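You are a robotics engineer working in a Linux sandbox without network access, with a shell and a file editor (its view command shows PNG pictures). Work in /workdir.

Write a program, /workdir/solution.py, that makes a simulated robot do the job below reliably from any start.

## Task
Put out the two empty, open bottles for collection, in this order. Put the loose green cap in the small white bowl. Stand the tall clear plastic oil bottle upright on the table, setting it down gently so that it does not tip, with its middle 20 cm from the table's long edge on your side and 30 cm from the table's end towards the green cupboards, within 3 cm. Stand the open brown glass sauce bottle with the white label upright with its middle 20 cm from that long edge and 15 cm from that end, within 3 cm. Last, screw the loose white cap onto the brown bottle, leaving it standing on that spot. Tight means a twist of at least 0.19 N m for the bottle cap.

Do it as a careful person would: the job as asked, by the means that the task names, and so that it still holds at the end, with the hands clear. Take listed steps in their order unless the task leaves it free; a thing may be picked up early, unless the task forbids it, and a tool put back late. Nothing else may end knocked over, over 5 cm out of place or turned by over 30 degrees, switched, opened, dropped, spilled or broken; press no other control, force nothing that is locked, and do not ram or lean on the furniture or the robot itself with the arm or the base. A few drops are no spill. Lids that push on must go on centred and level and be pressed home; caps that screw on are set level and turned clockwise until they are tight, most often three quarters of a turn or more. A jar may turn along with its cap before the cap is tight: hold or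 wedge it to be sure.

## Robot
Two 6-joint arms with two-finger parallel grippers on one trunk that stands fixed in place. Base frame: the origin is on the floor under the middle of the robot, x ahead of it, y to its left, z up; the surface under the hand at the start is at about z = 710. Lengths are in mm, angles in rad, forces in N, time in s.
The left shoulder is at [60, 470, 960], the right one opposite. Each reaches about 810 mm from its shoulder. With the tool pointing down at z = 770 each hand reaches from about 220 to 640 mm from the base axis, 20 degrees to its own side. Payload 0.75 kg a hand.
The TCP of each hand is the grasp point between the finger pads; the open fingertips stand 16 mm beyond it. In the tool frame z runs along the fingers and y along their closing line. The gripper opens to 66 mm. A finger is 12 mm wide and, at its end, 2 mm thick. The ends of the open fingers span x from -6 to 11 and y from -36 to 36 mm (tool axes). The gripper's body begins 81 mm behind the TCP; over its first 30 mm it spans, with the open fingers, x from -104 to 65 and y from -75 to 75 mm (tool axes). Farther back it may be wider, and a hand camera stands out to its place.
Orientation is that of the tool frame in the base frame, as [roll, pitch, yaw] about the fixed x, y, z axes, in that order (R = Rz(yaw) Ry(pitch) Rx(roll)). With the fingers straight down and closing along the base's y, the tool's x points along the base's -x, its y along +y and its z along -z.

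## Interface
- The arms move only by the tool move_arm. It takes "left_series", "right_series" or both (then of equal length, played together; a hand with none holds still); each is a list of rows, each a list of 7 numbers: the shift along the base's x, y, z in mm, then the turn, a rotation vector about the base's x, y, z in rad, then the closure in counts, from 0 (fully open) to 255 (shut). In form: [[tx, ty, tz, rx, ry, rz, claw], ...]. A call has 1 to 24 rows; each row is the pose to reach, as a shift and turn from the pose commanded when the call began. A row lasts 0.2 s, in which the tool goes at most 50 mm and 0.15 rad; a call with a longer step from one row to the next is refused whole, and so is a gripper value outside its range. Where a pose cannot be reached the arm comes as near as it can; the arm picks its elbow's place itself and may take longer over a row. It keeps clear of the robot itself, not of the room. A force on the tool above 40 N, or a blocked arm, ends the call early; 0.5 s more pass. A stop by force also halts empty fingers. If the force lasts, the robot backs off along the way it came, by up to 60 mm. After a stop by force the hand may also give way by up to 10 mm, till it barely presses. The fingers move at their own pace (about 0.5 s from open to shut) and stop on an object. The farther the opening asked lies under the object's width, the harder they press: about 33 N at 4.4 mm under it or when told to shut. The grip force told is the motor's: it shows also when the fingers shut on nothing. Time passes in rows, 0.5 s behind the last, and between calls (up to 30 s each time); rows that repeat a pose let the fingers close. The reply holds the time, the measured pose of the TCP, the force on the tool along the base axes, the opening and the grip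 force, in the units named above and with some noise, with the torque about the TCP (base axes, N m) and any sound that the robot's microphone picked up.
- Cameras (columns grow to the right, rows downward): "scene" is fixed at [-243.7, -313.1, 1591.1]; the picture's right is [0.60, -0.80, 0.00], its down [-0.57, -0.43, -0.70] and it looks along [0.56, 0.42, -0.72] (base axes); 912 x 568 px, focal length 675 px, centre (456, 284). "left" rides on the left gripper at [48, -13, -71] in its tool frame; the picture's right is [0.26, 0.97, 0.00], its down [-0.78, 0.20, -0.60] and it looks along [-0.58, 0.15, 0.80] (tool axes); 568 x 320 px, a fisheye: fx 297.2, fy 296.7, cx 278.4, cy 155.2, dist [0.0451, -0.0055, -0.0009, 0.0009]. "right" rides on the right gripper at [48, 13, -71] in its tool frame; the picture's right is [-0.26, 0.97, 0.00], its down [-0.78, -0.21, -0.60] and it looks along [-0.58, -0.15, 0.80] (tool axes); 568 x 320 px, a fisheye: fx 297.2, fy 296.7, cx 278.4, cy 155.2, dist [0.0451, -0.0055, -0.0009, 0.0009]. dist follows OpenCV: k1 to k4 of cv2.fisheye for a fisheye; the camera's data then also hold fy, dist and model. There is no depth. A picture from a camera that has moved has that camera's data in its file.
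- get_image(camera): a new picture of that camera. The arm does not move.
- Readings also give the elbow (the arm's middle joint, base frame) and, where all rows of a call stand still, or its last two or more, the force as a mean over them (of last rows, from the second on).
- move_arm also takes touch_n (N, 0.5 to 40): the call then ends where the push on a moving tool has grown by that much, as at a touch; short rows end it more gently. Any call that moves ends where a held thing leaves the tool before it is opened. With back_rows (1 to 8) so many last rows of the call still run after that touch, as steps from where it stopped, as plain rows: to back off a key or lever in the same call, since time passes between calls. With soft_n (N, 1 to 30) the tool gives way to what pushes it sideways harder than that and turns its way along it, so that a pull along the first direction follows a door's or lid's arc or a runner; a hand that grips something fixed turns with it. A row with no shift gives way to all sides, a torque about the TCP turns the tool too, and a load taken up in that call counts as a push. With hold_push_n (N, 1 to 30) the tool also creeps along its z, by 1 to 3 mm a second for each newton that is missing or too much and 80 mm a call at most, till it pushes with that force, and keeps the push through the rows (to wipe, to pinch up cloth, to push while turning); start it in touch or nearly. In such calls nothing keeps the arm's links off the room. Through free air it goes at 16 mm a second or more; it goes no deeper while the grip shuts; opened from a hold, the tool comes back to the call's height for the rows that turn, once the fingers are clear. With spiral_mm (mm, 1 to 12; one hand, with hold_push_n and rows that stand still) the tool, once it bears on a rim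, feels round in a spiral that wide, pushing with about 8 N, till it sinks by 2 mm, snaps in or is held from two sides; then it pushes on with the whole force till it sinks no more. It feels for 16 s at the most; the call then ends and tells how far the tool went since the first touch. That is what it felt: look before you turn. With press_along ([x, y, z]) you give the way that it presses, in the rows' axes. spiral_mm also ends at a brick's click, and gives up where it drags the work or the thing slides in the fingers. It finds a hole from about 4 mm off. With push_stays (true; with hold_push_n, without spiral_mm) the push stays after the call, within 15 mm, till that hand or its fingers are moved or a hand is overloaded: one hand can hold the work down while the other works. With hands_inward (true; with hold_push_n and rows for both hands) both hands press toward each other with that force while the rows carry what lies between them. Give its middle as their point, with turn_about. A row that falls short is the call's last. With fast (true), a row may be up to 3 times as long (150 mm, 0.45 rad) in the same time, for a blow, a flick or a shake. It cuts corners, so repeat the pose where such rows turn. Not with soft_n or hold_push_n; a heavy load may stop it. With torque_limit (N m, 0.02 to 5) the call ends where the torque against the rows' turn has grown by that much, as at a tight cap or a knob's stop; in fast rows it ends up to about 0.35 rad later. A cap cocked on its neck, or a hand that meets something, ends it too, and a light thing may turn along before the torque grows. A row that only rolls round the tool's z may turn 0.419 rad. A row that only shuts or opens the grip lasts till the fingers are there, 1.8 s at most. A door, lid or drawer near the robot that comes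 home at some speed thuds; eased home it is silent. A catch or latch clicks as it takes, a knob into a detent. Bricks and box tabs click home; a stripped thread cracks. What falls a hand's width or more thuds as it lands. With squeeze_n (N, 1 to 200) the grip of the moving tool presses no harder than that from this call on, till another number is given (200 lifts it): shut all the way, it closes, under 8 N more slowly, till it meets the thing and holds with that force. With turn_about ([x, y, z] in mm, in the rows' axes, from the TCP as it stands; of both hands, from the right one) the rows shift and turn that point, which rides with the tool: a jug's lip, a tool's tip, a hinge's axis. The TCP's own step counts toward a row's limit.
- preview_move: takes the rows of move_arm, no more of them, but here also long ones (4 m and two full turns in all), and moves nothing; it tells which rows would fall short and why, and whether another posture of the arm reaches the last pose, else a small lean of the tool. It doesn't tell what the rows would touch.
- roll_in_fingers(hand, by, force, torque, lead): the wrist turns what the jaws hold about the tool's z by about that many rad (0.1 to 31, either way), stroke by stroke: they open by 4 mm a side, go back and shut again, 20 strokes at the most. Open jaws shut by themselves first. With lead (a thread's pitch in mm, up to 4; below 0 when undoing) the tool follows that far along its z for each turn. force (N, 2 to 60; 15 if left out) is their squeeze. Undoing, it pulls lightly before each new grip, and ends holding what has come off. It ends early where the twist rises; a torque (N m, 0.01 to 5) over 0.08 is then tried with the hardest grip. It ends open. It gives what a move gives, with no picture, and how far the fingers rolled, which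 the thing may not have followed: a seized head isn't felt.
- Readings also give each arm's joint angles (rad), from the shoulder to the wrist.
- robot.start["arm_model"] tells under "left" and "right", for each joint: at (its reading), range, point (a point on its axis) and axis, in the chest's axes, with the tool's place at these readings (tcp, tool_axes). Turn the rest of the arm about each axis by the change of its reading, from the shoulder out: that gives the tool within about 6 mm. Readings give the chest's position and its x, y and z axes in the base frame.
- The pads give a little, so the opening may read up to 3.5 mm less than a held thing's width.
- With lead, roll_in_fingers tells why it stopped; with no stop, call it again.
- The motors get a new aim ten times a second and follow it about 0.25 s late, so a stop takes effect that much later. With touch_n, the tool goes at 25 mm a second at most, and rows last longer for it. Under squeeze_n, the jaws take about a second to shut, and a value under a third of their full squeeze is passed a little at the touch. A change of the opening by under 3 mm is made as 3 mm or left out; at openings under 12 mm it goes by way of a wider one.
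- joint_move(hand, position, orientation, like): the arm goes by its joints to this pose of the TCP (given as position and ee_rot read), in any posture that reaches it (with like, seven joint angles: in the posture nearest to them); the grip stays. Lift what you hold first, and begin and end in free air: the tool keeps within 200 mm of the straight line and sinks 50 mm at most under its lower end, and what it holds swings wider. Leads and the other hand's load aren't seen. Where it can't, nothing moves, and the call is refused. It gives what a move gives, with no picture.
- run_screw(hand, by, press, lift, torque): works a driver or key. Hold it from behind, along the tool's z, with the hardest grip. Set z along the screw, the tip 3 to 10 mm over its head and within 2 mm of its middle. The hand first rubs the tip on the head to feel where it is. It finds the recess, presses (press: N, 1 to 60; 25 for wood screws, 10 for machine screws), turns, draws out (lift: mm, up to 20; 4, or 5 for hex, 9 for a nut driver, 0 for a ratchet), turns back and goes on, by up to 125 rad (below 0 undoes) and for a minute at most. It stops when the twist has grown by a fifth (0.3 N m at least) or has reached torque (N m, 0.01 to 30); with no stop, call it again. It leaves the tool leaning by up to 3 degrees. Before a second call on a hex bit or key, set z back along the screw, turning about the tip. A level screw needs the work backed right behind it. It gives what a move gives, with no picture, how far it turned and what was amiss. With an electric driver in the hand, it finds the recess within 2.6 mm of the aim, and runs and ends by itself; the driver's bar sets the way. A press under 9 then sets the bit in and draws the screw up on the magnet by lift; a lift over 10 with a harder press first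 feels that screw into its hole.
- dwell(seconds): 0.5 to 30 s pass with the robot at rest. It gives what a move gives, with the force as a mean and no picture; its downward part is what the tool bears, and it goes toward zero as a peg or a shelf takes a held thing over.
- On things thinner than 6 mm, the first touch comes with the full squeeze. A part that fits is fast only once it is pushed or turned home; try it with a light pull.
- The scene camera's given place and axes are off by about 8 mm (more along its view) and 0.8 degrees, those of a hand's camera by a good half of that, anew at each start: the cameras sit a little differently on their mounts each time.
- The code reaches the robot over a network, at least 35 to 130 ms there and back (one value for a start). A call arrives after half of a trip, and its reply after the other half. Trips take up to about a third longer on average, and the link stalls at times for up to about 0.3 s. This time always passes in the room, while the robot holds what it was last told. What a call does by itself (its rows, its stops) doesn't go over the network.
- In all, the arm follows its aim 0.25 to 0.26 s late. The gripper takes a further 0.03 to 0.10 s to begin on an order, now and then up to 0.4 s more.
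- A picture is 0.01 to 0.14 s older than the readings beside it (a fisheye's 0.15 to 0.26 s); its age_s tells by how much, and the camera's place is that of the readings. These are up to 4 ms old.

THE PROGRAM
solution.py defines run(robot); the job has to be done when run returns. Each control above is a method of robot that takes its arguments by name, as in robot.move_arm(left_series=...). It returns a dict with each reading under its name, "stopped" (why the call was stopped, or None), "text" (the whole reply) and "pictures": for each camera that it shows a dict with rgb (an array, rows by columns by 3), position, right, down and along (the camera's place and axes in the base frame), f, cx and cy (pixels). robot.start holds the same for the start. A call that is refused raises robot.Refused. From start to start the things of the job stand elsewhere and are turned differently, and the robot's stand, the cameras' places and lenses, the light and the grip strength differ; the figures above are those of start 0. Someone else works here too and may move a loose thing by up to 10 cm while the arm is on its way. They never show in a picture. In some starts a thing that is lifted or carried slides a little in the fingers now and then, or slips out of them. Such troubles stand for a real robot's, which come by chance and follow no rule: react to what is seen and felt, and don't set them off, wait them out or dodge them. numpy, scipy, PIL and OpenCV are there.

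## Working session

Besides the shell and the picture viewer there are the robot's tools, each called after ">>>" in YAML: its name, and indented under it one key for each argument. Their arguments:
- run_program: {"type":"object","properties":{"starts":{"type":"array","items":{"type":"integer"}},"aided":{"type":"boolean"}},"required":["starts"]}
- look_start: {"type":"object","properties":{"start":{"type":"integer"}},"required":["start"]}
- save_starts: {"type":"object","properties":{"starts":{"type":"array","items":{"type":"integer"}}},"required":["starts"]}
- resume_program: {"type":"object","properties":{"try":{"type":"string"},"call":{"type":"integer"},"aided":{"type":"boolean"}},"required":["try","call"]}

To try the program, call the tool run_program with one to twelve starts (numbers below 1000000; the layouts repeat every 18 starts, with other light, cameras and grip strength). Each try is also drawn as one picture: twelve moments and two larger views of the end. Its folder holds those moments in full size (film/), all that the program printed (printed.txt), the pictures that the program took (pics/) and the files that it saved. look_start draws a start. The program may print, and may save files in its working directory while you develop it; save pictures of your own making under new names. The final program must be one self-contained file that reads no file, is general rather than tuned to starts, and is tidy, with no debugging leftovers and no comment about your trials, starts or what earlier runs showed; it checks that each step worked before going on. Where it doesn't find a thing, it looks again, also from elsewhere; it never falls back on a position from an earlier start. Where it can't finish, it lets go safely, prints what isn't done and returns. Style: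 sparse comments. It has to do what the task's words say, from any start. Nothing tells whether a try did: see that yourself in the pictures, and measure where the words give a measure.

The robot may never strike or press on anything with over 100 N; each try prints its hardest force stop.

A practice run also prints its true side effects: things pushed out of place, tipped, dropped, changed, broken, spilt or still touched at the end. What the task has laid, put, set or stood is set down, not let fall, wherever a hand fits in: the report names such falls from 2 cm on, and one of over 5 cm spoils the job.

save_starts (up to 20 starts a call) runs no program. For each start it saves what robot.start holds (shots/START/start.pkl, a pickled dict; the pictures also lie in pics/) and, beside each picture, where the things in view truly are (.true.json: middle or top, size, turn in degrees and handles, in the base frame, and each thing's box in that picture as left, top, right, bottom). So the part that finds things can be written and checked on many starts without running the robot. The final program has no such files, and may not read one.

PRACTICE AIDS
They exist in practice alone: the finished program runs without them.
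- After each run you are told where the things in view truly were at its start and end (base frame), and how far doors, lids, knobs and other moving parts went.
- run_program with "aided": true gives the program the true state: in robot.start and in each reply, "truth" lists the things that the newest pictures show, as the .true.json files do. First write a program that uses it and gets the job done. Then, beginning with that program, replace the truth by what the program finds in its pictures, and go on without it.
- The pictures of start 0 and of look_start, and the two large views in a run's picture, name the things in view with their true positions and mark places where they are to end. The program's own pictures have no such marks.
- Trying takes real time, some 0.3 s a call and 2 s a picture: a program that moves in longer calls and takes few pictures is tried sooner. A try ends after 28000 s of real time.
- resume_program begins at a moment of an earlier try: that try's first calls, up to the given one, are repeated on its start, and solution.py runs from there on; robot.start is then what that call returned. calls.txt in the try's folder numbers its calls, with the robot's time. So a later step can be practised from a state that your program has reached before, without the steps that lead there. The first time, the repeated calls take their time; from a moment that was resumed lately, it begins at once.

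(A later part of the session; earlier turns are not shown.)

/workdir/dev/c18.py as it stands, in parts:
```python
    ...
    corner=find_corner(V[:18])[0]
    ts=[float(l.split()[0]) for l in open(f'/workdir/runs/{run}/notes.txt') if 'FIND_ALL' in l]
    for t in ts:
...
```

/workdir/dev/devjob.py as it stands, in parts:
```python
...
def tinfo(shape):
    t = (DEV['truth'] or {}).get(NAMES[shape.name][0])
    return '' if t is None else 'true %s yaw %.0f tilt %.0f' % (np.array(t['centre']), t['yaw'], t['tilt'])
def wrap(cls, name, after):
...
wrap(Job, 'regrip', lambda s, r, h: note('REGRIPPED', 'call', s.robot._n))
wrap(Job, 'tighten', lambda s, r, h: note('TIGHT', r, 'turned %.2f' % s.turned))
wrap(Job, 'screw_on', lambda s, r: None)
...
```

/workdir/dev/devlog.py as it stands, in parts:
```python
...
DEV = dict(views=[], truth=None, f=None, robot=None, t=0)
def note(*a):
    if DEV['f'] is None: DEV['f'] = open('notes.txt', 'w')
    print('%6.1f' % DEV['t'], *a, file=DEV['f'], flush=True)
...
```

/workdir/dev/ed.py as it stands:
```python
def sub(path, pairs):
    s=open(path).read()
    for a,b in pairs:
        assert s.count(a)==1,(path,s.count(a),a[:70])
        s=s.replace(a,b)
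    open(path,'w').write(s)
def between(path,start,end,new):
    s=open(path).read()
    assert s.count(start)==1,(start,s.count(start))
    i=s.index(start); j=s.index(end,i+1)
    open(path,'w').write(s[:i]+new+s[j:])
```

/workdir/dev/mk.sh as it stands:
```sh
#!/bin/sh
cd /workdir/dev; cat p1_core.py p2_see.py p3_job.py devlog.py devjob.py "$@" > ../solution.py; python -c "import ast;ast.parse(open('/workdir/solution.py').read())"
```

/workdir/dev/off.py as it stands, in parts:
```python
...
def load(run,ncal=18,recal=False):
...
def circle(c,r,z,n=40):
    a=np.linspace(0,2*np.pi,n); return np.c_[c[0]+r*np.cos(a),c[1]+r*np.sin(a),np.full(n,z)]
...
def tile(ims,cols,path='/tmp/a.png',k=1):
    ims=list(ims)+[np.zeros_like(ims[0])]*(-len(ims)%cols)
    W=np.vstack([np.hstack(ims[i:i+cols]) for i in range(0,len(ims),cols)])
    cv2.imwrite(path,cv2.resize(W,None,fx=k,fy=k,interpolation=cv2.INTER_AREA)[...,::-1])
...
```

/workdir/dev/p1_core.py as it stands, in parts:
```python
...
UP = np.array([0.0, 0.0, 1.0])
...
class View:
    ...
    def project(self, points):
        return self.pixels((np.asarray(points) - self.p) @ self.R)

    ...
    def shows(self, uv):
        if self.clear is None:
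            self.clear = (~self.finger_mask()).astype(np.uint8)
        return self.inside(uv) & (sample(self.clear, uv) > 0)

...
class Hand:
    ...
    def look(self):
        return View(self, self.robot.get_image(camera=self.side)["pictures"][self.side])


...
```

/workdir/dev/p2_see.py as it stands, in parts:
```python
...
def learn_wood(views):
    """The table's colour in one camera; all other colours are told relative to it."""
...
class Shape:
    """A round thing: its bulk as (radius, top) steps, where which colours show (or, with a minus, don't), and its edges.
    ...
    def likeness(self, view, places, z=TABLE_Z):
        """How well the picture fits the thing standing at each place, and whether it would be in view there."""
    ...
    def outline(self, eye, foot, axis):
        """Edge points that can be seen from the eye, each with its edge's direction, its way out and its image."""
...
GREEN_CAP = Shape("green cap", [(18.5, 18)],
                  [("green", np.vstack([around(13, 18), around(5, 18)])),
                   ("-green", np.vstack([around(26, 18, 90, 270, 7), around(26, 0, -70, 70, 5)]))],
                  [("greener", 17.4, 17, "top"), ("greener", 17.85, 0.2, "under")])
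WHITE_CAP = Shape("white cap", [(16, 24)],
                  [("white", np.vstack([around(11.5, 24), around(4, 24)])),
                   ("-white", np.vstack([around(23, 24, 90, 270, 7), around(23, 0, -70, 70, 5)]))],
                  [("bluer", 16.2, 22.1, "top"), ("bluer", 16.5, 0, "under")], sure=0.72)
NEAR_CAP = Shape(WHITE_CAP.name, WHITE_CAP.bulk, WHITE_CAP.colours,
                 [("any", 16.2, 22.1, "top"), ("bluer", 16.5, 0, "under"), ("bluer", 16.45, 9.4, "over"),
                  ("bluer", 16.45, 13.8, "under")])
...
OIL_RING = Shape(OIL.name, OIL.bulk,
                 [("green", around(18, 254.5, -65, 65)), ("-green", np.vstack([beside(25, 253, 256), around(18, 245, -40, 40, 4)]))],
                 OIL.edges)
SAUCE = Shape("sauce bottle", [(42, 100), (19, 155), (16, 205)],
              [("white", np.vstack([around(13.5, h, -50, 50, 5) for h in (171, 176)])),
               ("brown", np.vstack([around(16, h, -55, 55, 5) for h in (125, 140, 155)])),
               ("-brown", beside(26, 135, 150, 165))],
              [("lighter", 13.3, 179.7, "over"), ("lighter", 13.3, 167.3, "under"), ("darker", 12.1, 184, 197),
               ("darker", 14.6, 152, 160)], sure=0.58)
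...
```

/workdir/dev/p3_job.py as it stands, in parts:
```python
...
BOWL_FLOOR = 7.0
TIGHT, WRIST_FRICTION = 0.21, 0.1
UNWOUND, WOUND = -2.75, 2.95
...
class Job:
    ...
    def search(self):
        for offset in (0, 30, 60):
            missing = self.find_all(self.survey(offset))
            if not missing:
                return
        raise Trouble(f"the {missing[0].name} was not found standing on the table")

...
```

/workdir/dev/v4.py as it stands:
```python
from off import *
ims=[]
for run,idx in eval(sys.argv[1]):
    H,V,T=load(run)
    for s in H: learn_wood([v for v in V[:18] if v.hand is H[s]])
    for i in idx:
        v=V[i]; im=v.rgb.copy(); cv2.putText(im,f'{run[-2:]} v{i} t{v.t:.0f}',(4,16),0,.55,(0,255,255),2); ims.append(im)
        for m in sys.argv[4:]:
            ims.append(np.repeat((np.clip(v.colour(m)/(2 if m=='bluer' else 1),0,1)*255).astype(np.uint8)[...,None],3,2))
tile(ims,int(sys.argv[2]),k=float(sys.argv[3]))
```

```bash
cd /workdir/dev; cat > tw.sh <<'EOF'
#!/bin/sh
# compact tightening log
for r in "$@"; do echo "== $r"; python - "$r" <<'PY'
import re,sys
out=[]
for l in open(f'/workdir/runs/{sys.argv[1]}/notes.txt'):
    if m:=re.search(r'lean (\d+) res (\S+) .*F \[(.*?)\]',l): out.append('\n  L%s r%s Fz%s'%(m[1],m[2],m[3].split()[2]))
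    elif m:=re.search(r'twist res (\S+) \[(.*?)\].*q6 (\S+)',l): out.append('-> r%s z%s q%s'%(m[1],m[2].split()[2],m[3]))
    elif m:=re.search(r'^\s*\S+\s+true \[(.*?)\] yaw (\S+) tilt (\S+) true \[(.*?)\] yaw (\S+) tilt (\S+)',l): out.append('cap-bottle %d bottle %s tilt %s at %s'%((float(m[2])-float(m[5]))%360,m[5],m[6],' '.join(m[4].split()[:2])))
    elif 'STOPPED' in l and out: out.append('STOP' if 'torque' in l else 'FORCE')
    elif 'REGRIP' in l or 'TIGHT' in l: out.append('\n  '+l.strip())
print(' '.join(out[-42:]))
PY
done
EOF
chmod +x tw.sh; ./tw.sh 026_start0 026_start1 026_start3 026_start5 026_start6 026_start7
```

```text
== 026_start0

  L17 r-0.04 Fz18.2 -> r0.11 z910.6 q-1.562 cap-bottle 175 bottle 134 tilt 0 at 403. -96. 
  L17 r0.04 Fz15.1 -> r0.11 z909.7 q-0.375 cap-bottle 107 bottle 133 tilt 0 at 403. -95. 
  L17 r-0.04 Fz18.7 -> r0.14 z908.3 q0.808 cap-bottle 39 bottle 133 tilt 0 at 403. -95. 
  L23 r-0.00 Fz29.4 -> r0.10 z907.8 q1.395 cap-bottle 5 bottle 133 tilt 0 at 402. -96. 
  L23 r0.10 Fz21.3 -> r0.38 z907.2 q1.976 cap-bottle 342 bottle 123 tilt 0 at 403. -98. 
  L23 r0.01 Fz23.4 STOP -> r-0.08 z907.2 q2.023 cap-bottle 339 bottle 123 tilt 0 at 402. -98. 
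  472.1 TIGHT True turned 4.77
== 026_start1

  L17 r0.06 Fz16.9 -> r0.05 z916.4 q-1.557 cap-bottle 115 bottle -78 tilt 1 at 404. -97. 
  L17 r0.08 Fz17.1 -> r0.03 z915.9 q-0.361 cap-bottle 46 bottle -78 tilt 1 at 402. -97. 
  L17 r0.03 Fz15.7 -> r0.05 z915. q0.845 cap-bottle 337 bottle -78 tilt 2 at 402. -97. 
  L23 r0.06 Fz23.1 -> r0.03 z914.1 q1.438 cap-bottle 303 bottle -78 tilt 1 at 402. -96. 
  L23 r0.03 Fz21.9 -> r0.19 z913.4 q2.033 cap-bottle 292 bottle -101 tilt 1 at 397. -97. 
  L23 r0.04 Fz21.3 -> r0.25 z912.9 q2.616 cap-bottle 286 bottle -128 tilt 0 at 398. -93. 
  L23 r-0.02 Fz22.2 STOP -> r-0.08 z912.9 q2.683 cap-bottle 282 bottle -127 tilt 0 at 398. -93. 
  427.6 REGRIPPED call 316 
  L23 r-0.05 Fz23.5 STOP -> r-0.07 z916.8 q-2.571 cap-bottle 282 bottle -137 tilt 0 at 399. -95. 
  432.1 TIGHT True turned 5.62
== 026_start3

  L17 r-0.04 Fz23.8 -> r0.08 z914.4 q-1.583 cap-bottle 105 bottle -75 tilt 1 at 450. -148. 
  L17 r0.08 Fz18.4 -> r0.03 z913.9 q-0.382 cap-bottle 36 bottle -75 tilt 1 at 449. -148. 
  L17 r-0.07 Fz16.7 -> r0.02 z913.1 q0.796 cap-bottle 328 bottle -75 tilt 1 at 449. -148. 
  L23 r-0.08 Fz23.4 -> r0.07 z912.3 q1.365 cap-bottle 295 bottle -74 tilt 1 at 449. -147. 
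  L23 r-0.03 Fz29.6 -> r0.25 z911.4 q1.927 cap-bottle 278 bottle -90 tilt 0 at 448. -152. 
  L23 r-0.06 Fz22.6 STOP -> r-0.06 z910.8 q2.187 cap-bottle 273 bottle -99 tilt 0 at 446. -150. 
  L23 r-0.13 Fz22.7 STOP -> r-0.14 z910.8 q2.342 cap-bottle 269 bottle -104 tilt 0 at 446. -150. 
  410.9 TIGHT True turned 5.09
== 026_start5

  L17 r-0.03 Fz19.2 -> r0.07 z916.5 q-1.569 cap-bottle 305 bottle 1 tilt 1 at 404. -99. 
  L17 r-0.01 Fz16.1 -> r0.05 z915.9 q-0.387 cap-bottle 236 bottle 2 tilt 2 at 403. -100. 
  L17 r-0.01 Fz18.3 -> r0.06 z915.1 q0.794 cap-bottle 168 bottle 2 tilt 2 at 402. -100. 
  L23 r-0.10 Fz24.6 -> r0.03 z914.1 q1.377 cap-bottle 134 bottle 3 tilt 1 at 402. -99. 
  L23 r0.03 Fz23.8 -> r0.24 z913.4 q1.969 cap-bottle 119 bottle -16 tilt 0 at 401. -101. 
  L23 r-0.05 Fz21.8 STOP -> r-0.10 z913.6 q2.321 cap-bottle 111 bottle -28 tilt 0 at 402. -100. 
  L23 r-0.03 Fz21.9 STOP -> r-0.03 z913.5 q2.368 cap-bottle 109 bottle -29 tilt 0 at 402. -100. 
  414.8 TIGHT True turned 5.12
== 026_start6

  L17 r0.10 Fz21.8 -> r0.12 z917. q-1.573 cap-bottle 148 bottle 161 tilt 1 at 403. -92. 
  L17 r0.12 Fz13.6 -> r0.05 z915.9 q-0.377 cap-bottle 80 bottle 161 tilt 0 at 403. -93. 
  L17 r0.04 Fz16.9 -> r0.08 z915. q0.820 cap-bottle 11 bottle 161 tilt 0 at 403. -93. 
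  L23 r0.05 Fz22.2 -> r0.07 z914.2 q1.417 cap-bottle 338 bottle 160 tilt 0 at 403. -92. 
  L23 r0.09 Fz23.5 STOP -> r-0.10 z913.8 q1.841 cap-bottle 317 bottle 159 tilt 0 at 403. -93. 
  L23 r-0.08 Fz24.1 STOP -> r-0.11 z913.1 q2.026 cap-bottle 316 bottle 151 tilt 0 at 403. -94. 
  391.7 TIGHT True turned 4.79
== 026_start7

  L17 r-0.07 Fz17.2 -> r0.04 z914.1 q-1.548 cap-bottle 120 bottle 175 tilt 0 at 458. -150. 
  L17 r-0.01 Fz16.7 -> r0.07 z913.4 q-0.361 cap-bottle 52 bottle 175 tilt 0 at 458. -150. 
  L17 r-0.05 Fz16.7 -> r0.07 z911.8 q0.822 cap-bottle 344 bottle 175 tilt 0 at 458. -150. 
  L23 r-0.03 Fz24.4 -> r0.11 z911.3 q1.408 cap-bottle 310 bottle 175 tilt 0 at 457. -151. 
  L23 r-0.04 Fz23.7 STOP -> r-0.02 z910.4 q1.986 cap-bottle 290 bottle 164 tilt 0 at 457. -154. 
  L23 r-0.05 Fz23.5 STOP -> r-0.08 z910.4 q2.208 cap-bottle 289 bottle 153 tilt 0 at 456. -156. 
  397.1 TIGHT True turned 4.95
```

View /workdir/runs/026_start7/film.png

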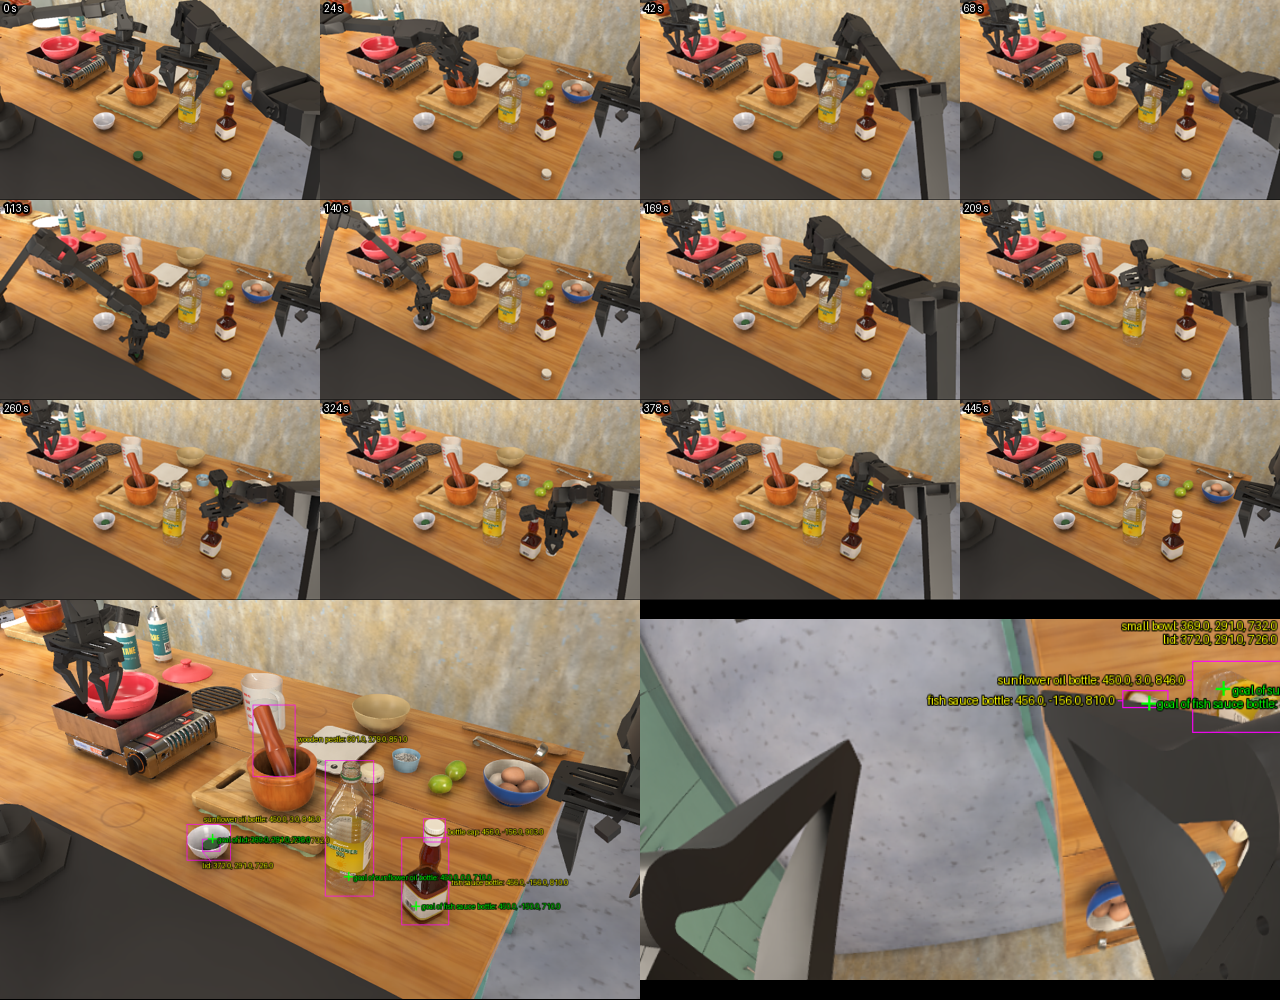

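```bash
cd /workdir/dev; sed -i 's/TIGHT, WRIST_FRICTION = 0.21, 0.1/TIGHT, WRIST_FRICTION = 0.22, 0.1/' p3_job.py
python - <<'EOF'
from ed import *
sub('devjob.py',[
("wrap(Job, 'tighten', lambda s, r, h: note('TIGHT', r, 'turned %.2f' % s.turned))",
"""def _rel():
    T = DEV['truth']
    return T['bottle cap']['yaw'] - T['fish sauce bottle']['yaw'] if T else np.nan
def _seated(s, r, h, R):
    if h.robot.start.get('truth'): h.look(); DEV['rel0'] = _rel(); note('SEATED', tinfo(WHITE_CAP), tinfo(SAUCE))
wrap(Job, 'seat_cap', _seated)
wrap(Job, 'tighten', lambda s, r, h: note('TIGHT', r, 'turned %.2f' % s.turned, 'true cap angle %.0f' % ((DEV.get('rel0', np.nan) - _rel()) % 360)))"""),
])
EOF
./mk.sh; cat > sm.sh <<'EOF'
#!/bin/sh
for r in /workdir/runs/$1_start*; do echo "$(basename $r): $(grep -E 'EXC|TIGHT|REGRIP|STOPPED.*force|IN_PLACE False|missing \[.+\]|END' $r/notes.txt | sed 's/stopped in row/row/; s/(the readings.*//; s/; the commanded.*//; s/  */ /g; s/Trouble//' | cut -c1-110 | tr '\n' '|')"; done
EOF
chmod +x sm.sh
```

```text
(no output)
```

>>> run_program:
  starts: [11,12,13,14,15,16,17,28]
  aided: true

```text
start 11: the program ran to its end; ended at 455 s after 330 calls; force stops 0; side effects: none; picture: runs/027_start11/film.png
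truly, at the start (base frame, mm): lid middle [280.0, 70.0, 719.0], turned -90.0 degrees; small bowl middle [294.0, 261.0, 732.0], turned -101.0 degrees; sunflower oil bottle middle [530.0, -10.0, 846.0], turned -90.0 degrees; arm mounting strip top [290.0, 350.0, 710.0], turned -90.0 degrees; fish sauce bottle middle [429.0, -241.0, 810.0], turned 95.0 degrees; bottle cap middle [290.0, -240.0, 722.0], turned -90.0 degrees; wooden pestle middle [580.0, 279.0, 850.0], turned -69.0 degrees; wooden mortar middle [560.0, 250.0, 794.0], turned 150.0 degrees
truly, at the end (base frame, mm): lid middle [296.0, 257.0, 726.0], turned -71.0 degrees; small bowl middle [295.0, 260.0, 732.0], turned -102.0 degrees; sunflower oil bottle middle [357.0, 2.0, 847.0], turned -75.0 degrees; arm mounting strip top [290.0, 350.0, 710.0], turned -90.0 degrees; fish sauce bottle middle [348.0, -150.0, 810.0], turned 86.0 degrees; bottle cap middle [348.0, -150.0, 903.0], turned 90.0 degrees; wooden pestle middle [580.0, 279.0, 850.0], turned -69.0 degrees; gas knob middle [459.0, 638.0, 761.0], turned to 0.0 degrees (shut 0.0, open 100.0); wooden mortar middle [560.0, 250.0, 794.0], turned 150.0 degrees
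truly, parts that move: dial turns from 0 (shut) to 355 (open) degrees: 0 at the start, 0 to 0 on the way, 0 at the end; gas knob turns from 0 (shut) to 100 (open) degrees: 0 at the start, 0 to 0 on the way, 0 at the end
All steps are done.

start 12: the program ran to its end; ended at 523 s after 369 calls; force stops 0; side effects: none; picture: runs/027_start12/film.png
truly, at the start (base frame, mm): lid middle [306.0, 70.0, 719.0], turned -90.0 degrees; small bowl middle [316.0, 264.0, 732.0], turned 31.0 degrees; sunflower oil bottle middle [556.0, -10.0, 846.0], turned -90.0 degrees; arm mounting strip top [390.0, 350.0, 710.0], turned -90.0 degrees; fish sauce bottle middle [543.0, -125.0, 810.0], turned -150.0 degrees; wooden pestle middle [606.0, 279.0, 851.0], turned -69.0 degrees; bottle cap middle [390.0, -240.0, 722.0], turned -90.0 degrees; wooden mortar middle [586.0, 250.0, 794.0], turned 150.0 degrees; chopping board middle [586.0, 270.0, 729.0], turned -90.0 degrees; non-slip mat middle [583.0, 258.0, 712.0], turned -90.0 degrees
truly, at the end (base frame, mm): lid middle [318.0, 263.0, 726.0], turned -68.0 degrees; small bowl middle [317.0, 263.0, 732.0], turned 32.0 degrees; sunflower oil bottle middle [452.0, -1.0, 846.0], turned -84.0 degrees; fish sauce bottle middle [445.0, -155.0, 810.0], turned 48.0 degrees; bottle cap middle [445.0, -155.0, 902.0], turned -69.0 degrees; wooden pestle middle [606.0, 279.0, 851.0], turned -69.0 degrees
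truly, parts that move: gas knob turns from 0 (shut) to 100 (open) degrees: 0 at the start, 0 to 0 on the way, 0 at the end; dial turns from 0 (shut) to 355 (open) degrees: 0 at the start, 0 to 0 on the way, 0 at the end; kitchen scale tare button slides from 0 (shut) to 2 (open) mm: -0 at the start, -0 to -0 on the way, -0 at the end
All steps are done.

start 13: the program did not end by itself; ended at 335 s after 234 calls; force stops 0; side effects: none; picture: runs/027_start13/film.png
truly, at the start (base frame, mm): lid middle [330.0, 120.0, 719.0], turned -90.0 degrees; small bowl middle [422.0, 260.0, 732.0], turned -113.0 degrees; sunflower oil bottle middle [580.0, 40.0, 846.0], turned -90.0 degrees; arm mounting strip top [340.0, 400.0, 710.0], turned -90.0 degrees; fish sauce bottle middle [492.0, -89.0, 810.0], turned -62.0 degrees; wooden pestle middle [630.0, 329.0, 850.0], turned -69.0 degrees; wooden mortar middle [610.0, 300.0, 794.0], turned 150.0 degrees; bottle cap middle [340.0, -190.0, 722.0], turned -90.0 degrees; chopping board middle [610.0, 320.0, 729.0], turned -90.0 degrees; non-slip mat middle [607.0, 308.0, 712.0], turned -90.0 degrees
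truly, at the end (base frame, mm): lid middle [424.0, 259.0, 726.0], turned -80.0 degrees; small bowl middle [422.0, 261.0, 732.0], turned -114.0 degrees; sunflower oil bottle middle [406.0, 50.0, 846.0], turned -102.0 degrees; arm mounting strip top [340.0, 400.0, 710.0], turned -90.0 degrees; fish sauce bottle middle [472.0, -91.0, 810.0], turned -60.0 degrees; bottle cap middle [340.0, -190.0, 722.0], turned -90.0 degrees; wooden pestle middle [630.0, 329.0, 850.0], turned -69.0 degrees
truly, parts that move: dial turns from 0 (shut) to 355 (open) degrees: 0 at the start, 0 to 0 on the way, 0 at the end; gas knob turns from 0 (shut) to 100 (open) degrees: 0 at the start, 0 to 0 on the way, 0 at the end; kitchen scale tare button slides from 0 (shut) to 2 (open) mm: -0 at the start, -0 to -0 on the way, -0 at the end
Trouble: the sauce bottle has slid in the fingers.

start 14: the program ran to its end; ended at 437 s after 309 calls; force stops 1, the hardest at 45 N; side effects: none; picture: runs/027_start14/film.png
truly, at the start (base frame, mm): lid middle [252.0, 120.0, 719.0], turned -90.0 degrees; small bowl middle [331.0, 337.0, 732.0], turned 158.0 degrees; sunflower oil bottle middle [502.0, 40.0, 846.0], turned -90.0 degrees; arm mounting strip top [340.0, 400.0, 710.0], turned -90.0 degrees; fish sauce bottle middle [518.0, -185.0, 810.0], turned -17.0 degrees; bottle cap middle [340.0, -190.0, 722.0], turned -90.0 degrees; wooden pestle middle [552.0, 329.0, 851.0], turned -69.0 degrees; wooden mortar middle [532.0, 300.0, 794.0], turned 150.0 degrees
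truly, at the end (base frame, mm): lid middle [334.0, 338.0, 726.0], turned -129.0 degrees; small bowl middle [333.0, 338.0, 732.0], turned 153.0 degrees; sunflower oil bottle middle [409.0, 50.0, 847.0], turned -97.0 degrees; arm mounting strip top [340.0, 400.0, 710.0], turned -90.0 degrees; fish sauce bottle middle [400.0, -98.0, 810.0], turned 0.0 degrees; wooden pestle middle [552.0, 329.0, 851.0], turned -69.0 degrees; bottle cap middle [400.0, -98.0, 903.0], turned -167.0 degrees; wooden mortar middle [532.0, 300.0, 794.0], turned 150.0 degrees
truly, parts that move: dial turns from 0 (shut) to 355 (open) degrees: 0 at the start, 0 to 0 on the way, 0 at the end; kitchen scale tare button slides from 0 (shut) to 2 (open) mm: -0 at the start, -0 to -0 on the way, -0 at the end; gas knob turns from 0 (shut) to 100 (open) degrees: 0 at the start, 0 to 0 on the way, 0 at the end; cartridge cover turns from 0 (shut) to 100 (open) degrees: -0 at the start, -0 to -0 on the way, -0 at the end
All steps are done.

start 15: the program ran to its end; ended at 450 s after 341 calls; force stops 0; side effects: none; picture: runs/027_start15/film.png
truly, at the start (base frame, mm): lid middle [330.0, 120.0, 719.0], turned -90.0 degrees; small bowl middle [336.0, 246.0, 732.0], turned 21.0 degrees; sunflower oil bottle middle [580.0, 40.0, 846.0], turned -90.0 degrees; arm mounting strip top [340.0, 400.0, 710.0], turned -90.0 degrees; fish sauce bottle middle [650.0, -130.0, 810.0], turned -162.0 degrees; bottle cap middle [340.0, -190.0, 722.0], turned -90.0 degrees; wooden pestle middle [630.0, 329.0, 850.0], turned -69.0 degrees; wooden mortar middle [610.0, 300.0, 794.0], turned 150.0 degrees; chopping board middle [610.0, 320.0, 729.0], turned -90.0 degrees; non-slip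 mat middle [607.0, 308.0, 712.0], turned -90.0 degrees
truly, at the end (base frame, mm): lid middle [337.0, 245.0, 726.0], turned -76.0 degrees; small bowl middle [337.0, 246.0, 732.0], turned 21.0 degrees; sunflower oil bottle middle [404.0, 50.0, 846.0], turned -101.0 degrees; arm mounting strip top [340.0, 400.0, 710.0], turned -90.0 degrees; fish sauce bottle middle [401.0, -96.0, 810.0], turned -147.0 degrees; bottle cap middle [401.0, -96.0, 903.0], turned -171.0 degrees; wooden pestle middle [630.0, 329.0, 850.0], turned -69.0 degrees
truly, parts that move: dial turns from 0 (shut) to 355 (open) degrees: 0 at the start, 0 to 0 on the way, 0 at the end; kitchen scale tare button slides from 0 (shut) to 2 (open) mm: -0 at the start, -0 to -0 on the way, -0 at the end
All steps are done.

start 16: the program ran to its end; ended at 481 s after 328 calls; force stops 1, the hardest at 40 N; side effects: none; picture: runs/027_start16/film.png
truly, at the start (base frame, mm): lid middle [280.0, 70.0, 719.0], turned -90.0 degrees; small bowl middle [287.0, 287.0, 732.0], turned 63.0 degrees; sunflower oil bottle middle [530.0, -10.0, 846.0], turned -90.0 degrees; arm mounting strip top [290.0, 350.0, 710.0], turned -90.0 degrees; fish sauce bottle middle [497.0, -219.0, 810.0], turned 19.0 degrees; bottle cap middle [290.0, -240.0, 722.0], turned -90.0 degrees; wooden pestle middle [580.0, 279.0, 850.0], turned -69.0 degrees; wooden mortar middle [560.0, 250.0, 794.0], turned 150.0 degrees
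truly, at the end (base frame, mm): lid middle [288.0, 285.0, 726.0], turned -89.0 degrees; small bowl middle [288.0, 286.0, 732.0], turned 63.0 degrees; sunflower oil bottle middle [360.0, 5.0, 846.0], turned -76.0 degrees; arm mounting strip top [290.0, 350.0, 710.0], turned -90.0 degrees; fish sauce bottle middle [351.0, -148.0, 810.0], turned 28.0 degrees; bottle cap middle [351.0, -148.0, 903.0], turned 107.0 degrees; wooden pestle middle [580.0, 279.0, 850.0], turned -69.0 degrees; gas knob middle [459.0, 638.0, 761.0], turned to 0.0 degrees (shut 0.0, open 100.0); wooden mortar middle [560.0, 250.0, 794.0], turned 150.0 degrees
truly, parts that move: dial turns from 0 (shut) to 355 (open) degrees: 0 at the start, 0 to 0 on the way, 0 at the end; gas knob turns from 0 (shut) to 100 (open) degrees: 0 at the start, 0 to 0 on the way, 0 at the end
All steps are done.

start 17: the program ran to its end; ended at 446 s after 318 calls; force stops 0; side effects: none; picture: runs/027_start17/film.png
truly, at the start (base frame, mm): lid middle [330.0, 20.0, 719.0], turned -90.0 degrees; small bowl middle [344.0, 248.0, 732.0], turned -120.0 degrees; sunflower oil bottle middle [580.0, -60.0, 846.0], turned -90.0 degrees; arm mounting strip top [340.0, 300.0, 710.0], turned -90.0 degrees; fish sauce bottle middle [605.0, -297.0, 810.0], turned 15.0 degrees; bottle cap middle [340.0, -290.0, 722.0], turned -90.0 degrees
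truly, at the end (base frame, mm): lid middle [347.0, 244.0, 726.0], turned -68.0 degrees; small bowl middle [345.0, 246.0, 732.0], turned -120.0 degrees; sunflower oil bottle middle [397.0, -48.0, 846.0], turned -77.0 degrees; arm mounting strip top [340.0, 300.0, 710.0], turned -90.0 degrees; fish sauce bottle middle [400.0, -196.0, 810.0], turned 52.0 degrees; bottle cap middle [400.0, -196.0, 903.0], turned -175.0 degrees; gas knob middle [509.0, 588.0, 761.0], turned to 0.0 degrees (shut 0.0, open 100.0)
truly, parts that move: gas knob turns from 0 (shut) to 100 (open) degrees: 0 at the start, 0 to 0 on the way, 0 at the end; dial turns from 0 (shut) to 355 (open) degrees: 0 at the start, 0 to 0 on the way, 0 at the end
All steps are done.

start 28: the program ran to its end; ended at 3084 s after 1749 calls; force stops 0; side effects: none; picture: runs/027_start28/film.png
truly, at the start (base frame, mm): lid middle [280.0, 70.0, 719.0], turned -90.0 degrees; small bowl middle [323.0, 297.0, 732.0], turned 78.0 degrees; sunflower oil bottle middle [530.0, -10.0, 846.0], turned -90.0 degrees; arm mounting strip top [290.0, 350.0, 710.0], turned -90.0 degrees; fish sauce bottle middle [641.0, -164.0, 810.0], turned -154.0 degrees; bottle cap middle [290.0, -240.0, 722.0], turned -90.0 degrees; wooden pestle middle [580.0, 279.0, 850.0], turned -69.0 degrees; wooden mortar middle [560.0, 250.0, 794.0], turned 150.0 degrees; chopping board middle [560.0, 270.0, 729.0], turned -90.0 degrees; non-slip mat middle [557.0, 258.0, 712.0], turned -90.0 degrees
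truly, at the end (base frame, mm): lid middle [324.0, 296.0, 726.0], turned -73.0 degrees; small bowl middle [324.0, 295.0, 732.0], turned 74.0 degrees; sunflower oil bottle middle [358.0, 2.0, 846.0], turned -77.0 degrees; arm mounting strip top [290.0, 350.0, 710.0], turned -90.0 degrees; fish sauce bottle middle [358.0, -149.0, 810.0], turned -80.0 degrees; bottle cap middle [292.0, -234.0, 722.0], turned -90.0 degrees; wooden pestle middle [580.0, 279.0, 850.0], turned -69.0 degrees; gas knob middle [459.0, 638.0, 761.0], turned to 0.0 degrees (shut 0.0, open 100.0); wooden mortar middle [560.0, 250.0, 794.0], turned 150.0 degrees
truly, parts that move: dial turns from 0 (shut) to 355 (open) degrees: 0 at the start, 0 to 0 on the way, 0 at the end; gas knob turns from 0 (shut) to 100 (open) degrees: 0 at the start, 0 to 0 on the way, 0 at the end; kitchen scale tare button slides from 0 (shut) to 2 (open) mm: -0 at the start, -0 to -0 on the way, -0 at the end; cartridge cover turns from 0 (shut) to 100 (open) degrees: -0 at the start, -0 to -0 on the way, -0 at the end
Trouble: the sauce bottle has slid in the fingers.
Trouble: the sauce bottle has slid in the fingers.
Trouble: the sauce bottle has slid in the fingers.
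Trouble: the sauce bottle has slid in the fingers.
Trouble: the sauce bottle has slid in the fingers.
Trouble: the sauce bottle has slid in the fingers.
Trouble: the sauce bottle has slid in the fingers.
Trouble: the sauce bottle has slid in the fingers.
Trouble: the sauce bottle has slid in the fingers.
Trouble: the sauce bottle has slid in the fingers.
Trouble: the sauce bottle has slid in the fingers.
Trouble: the sauce bottle has slid in the fingers.
Trouble: the white cap did not go over the bottle's mouth.
Not done: screw the white cap tight.
```

```bash
cd /workdir/dev; ./sm.sh 027
```

```text
027_start11:  407.3 TIGHT True turned 5.14 true cap angle 259| 455.3 END call 331 cpu 58|
027_start12:  406.3 REGRIPPED call 306| 474.1 TIGHT True turned 7.83 true cap angle 269| 523.3 END call 370 cpu 63|
027_start13:  253.3 EXC check_hold ('the sauce bottle has slid in the fingers') call 185|
027_start14:  144.5 STOPPED left row 1 (left hand): the force on the tool passed its limit at 45 N | 386.8 TIGHT True turned 4.73 true cap angle 263| 436.5 END call 310 cpu 58|
027_start15:  407.2 TIGHT True turned 4.84 true cap angle 263| 450.1 END call 342 cpu 62|
027_start16:  141.5 STOPPED left row 1 (left hand): the force on the tool passed its limit at 40 N | 434.2 TIGHT True turned 4.84 true cap angle 262| 481.4 END call 329 cpu 57|
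027_start17:  399.0 TIGHT True turned 4.69 true cap angle 261| 445.7 END call 319 cpu 58|
027_start28:  253.2 EXC check_hold ('the sauce bottle has slid in the fingers') call 189| 335.9 FIND_ALL missing ['oil bottle']| 446.9 EXC check_hold ('the sauce bottle has slid in the fingers') call 298| 538.5 FIND_ALL missing ['oil bottle']| 649.4 EXC check_hold ('the sauce bottle has slid in the fingers') call 403| 774.2 EXC check_hold ('the sauce bottle has slid in the fingers') call 469| 866.3 FIND_ALL missing ['oil bottle']| 984.6 EXC check_hold ('the sauce bottle has slid in the fingers') call 580|1109.0 EXC check_hold ('the sauce bottle has slid in the fingers') call 645|1200.9 FIND_ALL missing ['oil bottle']|1329.7 EXC check_hold ('the sauce bottle has slid in the fingers') call 762|1433.2 FIND_ALL missing ['oil bottle']|1557.8 EXC check_hold ('the sauce bottle has slid in the fingers') call 886|1649.3 FIND_ALL missing ['oil bottle']|1767.6 EXC check_hold ('the sauce bottle has slid in the fingers') call 992|1859.3 FIND_ALL missing ['oil bottle']|1971.8 EXC check_hold ('the sauce bottle has slid in the fingers') call 1097|2063.3 FIND_ALL missing ['oil bottle']|2186.2 EXC check_hold ('the sauce bottle has slid in the fingers') call 1206|2278.1 FIND_ALL missing ['oil bottle']|2399.9 EXC check_hold ('the sauce bottle has slid in the fingers') call 1319|2501.7 FIND_ALL missing ['oil bottle']|2863.2 EXC seat_cap ("the white cap did not go over the bottle's mouth") call 1643|2983.8 FIND_ALL missing ['oil bottle']|3083.8 END call 1750 cpu 326|
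```

```bash
cd /workdir/dev; ls -la ../runs/027_start13 | head; tail -5 ../runs/027_start13/printed.txt; tail -3 ../runs/027_start13/calls.txt | cut -c1-200; tail -4 ../runs/027_start13/notes.txt | cut -c1-200; free -m; ls -la --time-style=full-iso ../runs/027_start*/notes.txt | awk '{print $7,$9}'; df -h /workdir | tail -1; du -sh ../runs
```

```text
total 1620
drwxr-xr-x  4 agent agent    4096 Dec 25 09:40 .
drwxr-xr-x 66 agent agent    4096 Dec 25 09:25 ..
-rw-r--r--  1 agent agent    4827 Jan  1  1970 calls.txt
drwxr-xr-x  2 agent agent    4096 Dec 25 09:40 film
-rw-r--r--  1 agent agent 1546746 Jan  1  1970 film.png
-rw-r--r--  1 agent agent    5899 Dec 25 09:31 notes.txt
drwxr-xr-x  2 agent agent    4096 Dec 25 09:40 pics
-rw-r--r--  1 agent agent      51 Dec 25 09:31 printed.txt
-rw-r--r--  1 agent agent   71458 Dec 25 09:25 solution.py
Trouble: the sauce bottle has slid in the fingers.
232 332.7 s move_arm
233 334.7 s move_arm
234 334.8 s get_image
 253.3 EXC check_hold Trouble('the sauce bottle has slid in the fingers') call 185
 257.4 LOWERED 23.9 [470.  -88.3 912.3] F [ 9.6  7.8 11.7] call 189
 261.9 RELEASED call 192
 266.4 RECOVERED call 194
               total        used        free      shared  buff/cache   available
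Mem:            3984         355        3339          13         519        3629
Swap:              0           0           0
09:42:04.457211197 ../runs/027_start11/notes.txt
09:43:46.601215506 ../runs/027_start12/notes.txt
09:31:54.254614297 ../runs/027_start13/notes.txt
09:42:02.101211098 ../runs/027_start14/notes.txt
09:42:39.077212658 ../runs/027_start15/notes.txt
09:43:12.001214046 ../runs/027_start16/notes.txt
09:42:44.953212905 ../runs/027_start17/notes.txt
10:55:56.073398115 ../runs/027_start28/notes.txt
/dev/vda        252G  5.6G   76G   7% /
4.1G	../runs
```

```bash
cd /workdir/dev; grep -E "PLAN sauce|TOOK sauce|hold.*sauce|EXC|LOWERED" ../runs/027_start28/notes.txt | sed 's/  */ /g' | cut -c1-190 | sed -n '3,40p'
```

```text
 235.5 PLAN sauce bottle right lean 0.60 headings 0.48 1.23
 253.2 EXC check_hold Trouble('the sauce bottle has slid in the fingers') call 189
 258.1 LOWERED 0.5 [ 640.2 -164. 882.6] F [18.4 8.5 1.6] call 194
 412.8 PLAN sauce bottle right lean 0.60 headings 0.68 1.23
 446.9 EXC check_hold Trouble('the sauce bottle has slid in the fingers') call 298
 452.3 LOWERED 1.0 [ 637. -163.6 882.5] F [13.7 8.1 -0.1] call 302
 623.4 PLAN sauce bottle right lean 0.60 headings 0.28 1.23
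 649.4 EXC check_hold Trouble('the sauce bottle has slid in the fingers') call 403
 655.8 LOWERED 0.5 [ 636.9 -162.9 882.2] F [19.3 11.5 3.4] call 408
 742.2 PLAN sauce bottle right lean 0.60 headings 0.88 1.23
 774.2 EXC check_hold Trouble('the sauce bottle has slid in the fingers') call 469
 779.1 LOWERED 0.4 [ 636.4 -161.3 881.2] F [20.7 9.1 10.7] call 473
 951.6 PLAN sauce bottle right lean 0.60 headings 0.08 1.23
 984.6 EXC check_hold Trouble('the sauce bottle has slid in the fingers') call 580
 989.7 LOWERED -0.3 [ 635.3 -164.8 881.7] F [16.4 11.2 9.8] call 584
1076.3 PLAN sauce bottle right lean 0.60 headings 1.09 1.23
1109.0 EXC check_hold Trouble('the sauce bottle has slid in the fingers') call 645
1114.1 LOWERED -0.6 [ 635.3 -161.4 881. ] F [20.3 8. 12. ] call 649
1289.5 PLAN sauce bottle right lean 0.60 headings -0.11 1.23
1324.1 hold v273 sauce bottle pt [2.7 0.9 0.8] w 27.3 foot [ 632.8 -164.7 706.5] err [-6.2 -0.7 -4.5] fit 0.77 true [ 639. -164. 811.] yaw -155 tilt 0
1324.1 TOOK sauce bottle call 756
1325.9 hold v274 sauce bottle pt [2.8 0.7 0.5] w 27.3 foot [ 634.3 -163.6 722.9] err [-5.7 -1.6 -4.1] fit 0.83 true [ 640. -162. 827.] yaw -155 tilt 0
1327.8 hold v275 sauce bottle pt [2.5 0.6 0.6] w 27.3 foot [ 598.5 -166.3 721.5] err [-4.5 -1.3 -4.5] fit 0.8 true [ 603. -165. 826.] yaw -147 tilt 0
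1329.7 EXC check_hold Trouble('the sauce bottle has slid in the fingers') call 762
1346.7 LOWERED 0.3 [ 573.2 -160.9 882.7] F [13.4 9.2 6.2] call 778
1520.3 PLAN sauce bottle right lean 0.60 headings 0.54 1.23
1557.8 EXC check_hold Trouble('the sauce bottle has slid in the fingers') call 886
1563.0 LOWERED -0.2 [ 573.6 -157.6 882.2] F [8.9 5.7 9.2] call 890
1736.9 PLAN sauce bottle right lean 0.60 headings 0.74 1.23
1767.6 EXC check_hold Trouble('the sauce bottle has slid in the fingers') call 992
1772.8 LOWERED 0.3 [ 575.4 -157.5 882.2] F [13.1 8.3 10.4] call 996
1945.6 PLAN sauce bottle right lean 0.60 headings 0.34 1.23
1971.8 EXC check_hold Trouble('the sauce bottle has slid in the fingers') call 1097
1976.8 LOWERED 0.4 [ 576.3 -159.7 882.5] F [11.3 7.8 9.9] call 1101
2150.8 PLAN sauce bottle right lean 0.60 headings 0.94 1.23
2186.2 EXC check_hold Trouble('the sauce bottle has slid in the fingers') call 1206
2191.2 LOWERED 0.1 [ 575.5 -157.7 882.4] F [14.7 6.7 10.4] call 1210
2364.4 PLAN sauce bottle right lean 0.60 headings 0.14 1.23
```

```bash
cd /workdir/dev; dmesg 2>/dev/null | tail -3; grep -B3 "EXC check_hold" ../runs/027_start28/notes.txt | sed 's/  */ /g' | cut -c1-170 | head -4; grep -B4 "EXC check_hold" ../runs/027_start13/notes.txt | sed 's/  */ /g' | cut -c1-190;  grep -E "neck|LOWERED|tip" ../runs/027_start28/notes.txt | tail -62 | sed 's/  */ /g' | cut -c1-150 | head -24
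```

```text
 248.3 spot v54 sauce bottle [ 635.3 -166.1 704.6] err [-5.7 -2.1 -5.4] fit 0.91 true [ 641. -164. 810.] yaw -154 tilt 0
 249.8 spot v55 sauce bottle [ 635.3 -165.9 704.9] err [-5.7 -1.9 -5.1] fit 0.88 true [ 641. -164. 810.] yaw -154 tilt 0
 251.4 spot v56 sauce bottle [ 635.4 -165.7 704.8] err [-5.6 -1.7 -5.2] fit 0.8 true [ 641. -164. 810.] yaw -154 tilt 0
 253.2 EXC check_hold Trouble('the sauce bottle has slid in the fingers') call 189
 250.7 hold v55 sauce bottle pt [ 3.9 -0.5 1.3] w 27.0 foot [489.4 -90.8 710.2] err [-2.6 -1.8 0.2] fit 0.77 true [492. -89. 810.] yaw -61 tilt 0
 250.7 TOOK sauce bottle call 181
 250.7 ROUTE [(489, -90, 730), (466, -92, 730), (444, -95, 730), (421, -97, 730), (399, -99, 730)]
 252.0 hold v56 sauce bottle pt [ 3.9 -0.6 1.3] w 27.0 foot [489.6 -92. 726.8] err [-2.4 -2. -0.2] fit 0.76 true [492. -90. 827.] yaw -62 tilt 0
 253.3 EXC check_hold Trouble('the sauce bottle has slid in the fingers') call 185
1114.1 LOWERED -0.6 [ 635.3 -161.4 881. ] F [20.3 8. 12. ] call 649
1346.7 LOWERED 0.3 [ 573.2 -160.9 882.7] F [13.4 9.2 6.2] call 778
1563.0 LOWERED -0.2 [ 573.6 -157.6 882.2] F [8.9 5.7 9.2] call 890
1772.8 LOWERED 0.3 [ 575.4 -157.5 882.2] F [13.1 8.3 10.4] call 996
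1976.8 LOWERED 0.4 [ 576.3 -159.7 882.5] F [11.3 7.8 9.9] call 1101
2191.2 LOWERED 0.1 [ 575.5 -157.7 882.4] F [14.7 6.7 10.4] call 1210
2414.9 LOWERED 0.6 [ 493.8 -155.3 883. ] F [6.8 3.9 8.6] call 1333
2647.9 LOWERED 1.7 [ 351.4 -149.2 885. ] F [ 6.5 4.2 10.9] call 1463
2717.5 neck [ 354.6 -151.3] fit 0.97 cap-neck [ -2.5 -0.5 229.7] true [ -3. -1. 228.]
2728.9 neck [ 353.8 -149.1] fit 1.0 cap-neck [ 1.6 -2. 224.3] true [ 0. -3. 220.]
2730.8 neck [ 353.8 -148.8] fit 1.0 cap-neck [ 1. -0. 217.] true [ -2. -1. 208.]
2730.8 tip 0.0 deg
2736.0 LOWERED 24.4 [ 349.9 -152.4 931.3] F [ 9.2 8.6 18. ] call 1513
2739.5 neck [ 353.8 -148.9] fit 1.0 cap-neck [ 0.1 0. 221.6] true [ -3. -1. 215.]
2741.2 neck [ 353.8 -148.8] fit 1.0 cap-neck [ 0.4 -0.8 214.3] true [ -3. -1. 205.]
2741.2 tip 0.0 deg
2745.6 LOWERED 24.8 [ 349.9 -151.7 931.5] F [ 6.4 9. 22.1] call 1523
2749.1 neck [ 353.8 -149.1] fit 1.0 cap-neck [ 1.3 -0.5 224.7] true [ -1. -1. 219.]
2751.0 neck [ 353.9 -148.6] fit 1.0 cap-neck [ -0.1 -2.1 210.3] true [ -3. -2. 204.]
2751.0 tip 0.0 deg
2755.2 LOWERED 22.0 [ 351.6 -151.8 931.9] F [10. 13. 3.3] call 1533
2758.7 neck [ 354.1 -148.8] fit 1.0 cap-neck [ -1.1 -1. 219.8] true [ -4. -2. 212.]
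2761.6 neck [ 353.8 -148.5] fit 1.0 cap-neck [ 0.3 -0.7 214.2] true [ -3. -1. 204.]
2761.6 tip 0.0 deg
```

```bash
cd /workdir/dev; grep -E "hold.*white" ../runs/027_start28/notes.txt | sed 's/  */ /g' | cut -c1-170 | head -10; python v4.py "[('027_start28',[56,57])]" 3 0.7 white brown; grep "FIND_ALL" ../runs/027_start28/notes.txt | head -3; ls ../runs/027_start13/pics | tail -30 | head -3
```

```text
2706.0 hold v547 white cap pt [ 1.2 -1.9 7.6] w 31.3 foot [ 287.9 -240.7 709.7] err [-4.1 0.3 -0.3] fit 0.98 true [ 292. -241. 722.] yaw -90 tilt 0
2707.7 hold v548 white cap pt [ 1.5 -1.8 7.3] w 31.2 foot [ 286. -241.9 732.6] err [-4. 0.1 -0.4] fit 0.98 true [ 290. -242. 745.] yaw -90 tilt 0
2710.8 hold v549 white cap pt [ 1.3 -1.8 7.4] w 31.2 foot [ 287.8 -239.5 828.4] err [-3.2 -0.5 0.4] fit 0.97 true [ 291. -239. 840.] yaw -90 tilt 0
2714.1 hold v550 white cap pt [ 1.3 -1.4 7.4] w 31.2 foot [ 286. -242.1 945.9] err [-2. -1.1 -0.1] fit 0.95 true [ 288. -241. 958.] yaw -90 tilt 1
2717.5 hold v551 white cap pt [ 1.8 -1.8 6.4] w 31.2 foot [ 352.1 -151.8 939. ] err [-1.9 -0.8 1. ] fit 0.68 true [ 354. -151. 950.] yaw -90 tilt 1
2727.0 hold v552 white cap pt [ 3.5 -1.8 7.1] w 31.2 foot [ 351.3 -148. 932.8] err [-2.7 2. -0.2] fit 0.83 true [ 354. -150. 945.] yaw 18 tilt 1
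2728.9 hold v553 white cap pt [ 4.6 -1.4 3.1] w 31.2 foot [ 355.5 -151.1 933.6] err [-1.5 1.9 3.6] fit 0.61 true [ 357. -153. 942.] yaw 19 tilt 1
2730.8 hold v554 white cap pt [ 6. -0.9 -1.4] w 31.2 foot [ 354.8 -148.8 926.3] err [-0.2 2.2 8.3] fit 0.56 true [ 355. -151. 930.] yaw 18 tilt 1
2737.8 hold v555 white cap pt [ 5.5 -1.3 1. ] w 31.2 foot [ 352.8 -149. 937.3] err [-1.2 2. 6.3] fit 0.71 true [ 354. -151. 943.] yaw 18 tilt 2
2739.5 hold v556 white cap pt [ 4.9 -1.5 1.4] w 31.2 foot [ 353.9 -148.9 930.9] err [-1.1 2.1 5.9] fit 0.71 true [ 355. -151. 937.] yaw 18 tilt 1
  80.6 FIND_ALL missing []
 335.9 FIND_ALL missing ['oil bottle']
 412.8 FIND_ALL missing []
233_left.json
233_left.png
236_left.json
```

View /tmp/a.png

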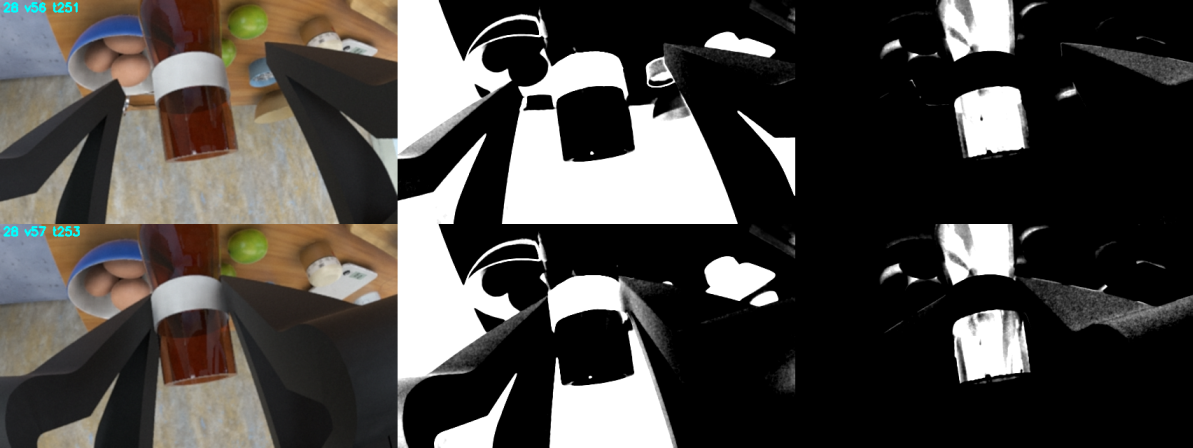

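```bash
cd /workdir/dev; cat > v8.py <<'EOF'
from off import *
import re
run=sys.argv[1]; idx=eval(sys.argv[2])
H,V,T=load(run)
for s in H: learn_wood([v for v in V[:18] if v.hand is H[s]])
notes={int(m[1]):(m[2],np.array(m[3].split(),float)) for l in open(f'/workdir/runs/{run}/notes.txt') if (m:=re.search(r'hold v(\d+) (\w+ \w+).*foot \[(.*?)\]',l))}
ims=[]
for i in idx:
    v=V[i]; name,f=notes[i]; shape={'white cap':NEAR_CAP,'sauce bottle':SAUCE,'oil bottle':OIL_RING,'green cap':GREEN_CAP}[name]
    im=v.rgb.copy(); v.shows(np.zeros((1,2))); im[v.clear==0]//=2
    im=cv2.resize(np.clip(im*1.3,0,255).astype(np.uint8),None,fx=2,fy=2)
    for pts,al,out,img in shape.outline(v.p,f,UP):
        for u in v.project(pts): cv2.circle(im,tuple(int(2*x+1) for x in u),2,(255,0,0),-1)
    im=im[0:520,290:850].copy(); cv2.putText(im,f'v{i}',(4,20),0,.7,(0,255,255),2); ims.append(im)
tile(ims,3,k=.75)
EOF
python v8.py 027_start28 "[549,550,551,552,553,554]"; python - <<'EOF'
from off import *
H,V,T=load('027_start28')
for s in H: learn_wood([v for v in V[:18] if v.hand is H[s]])
v=V[57]; f=np.array([635.4,-165.7,704.8])
print([Shape('',SAUCE.bulk,[c],[]).likeness(v,f[None,:2],f[2]) for c in SAUCE.colours])
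EOF
```

```text
[(array([1.]), array([ True])), (array([0.]), array([False])), (array([0.9]), array([ True]))]
```

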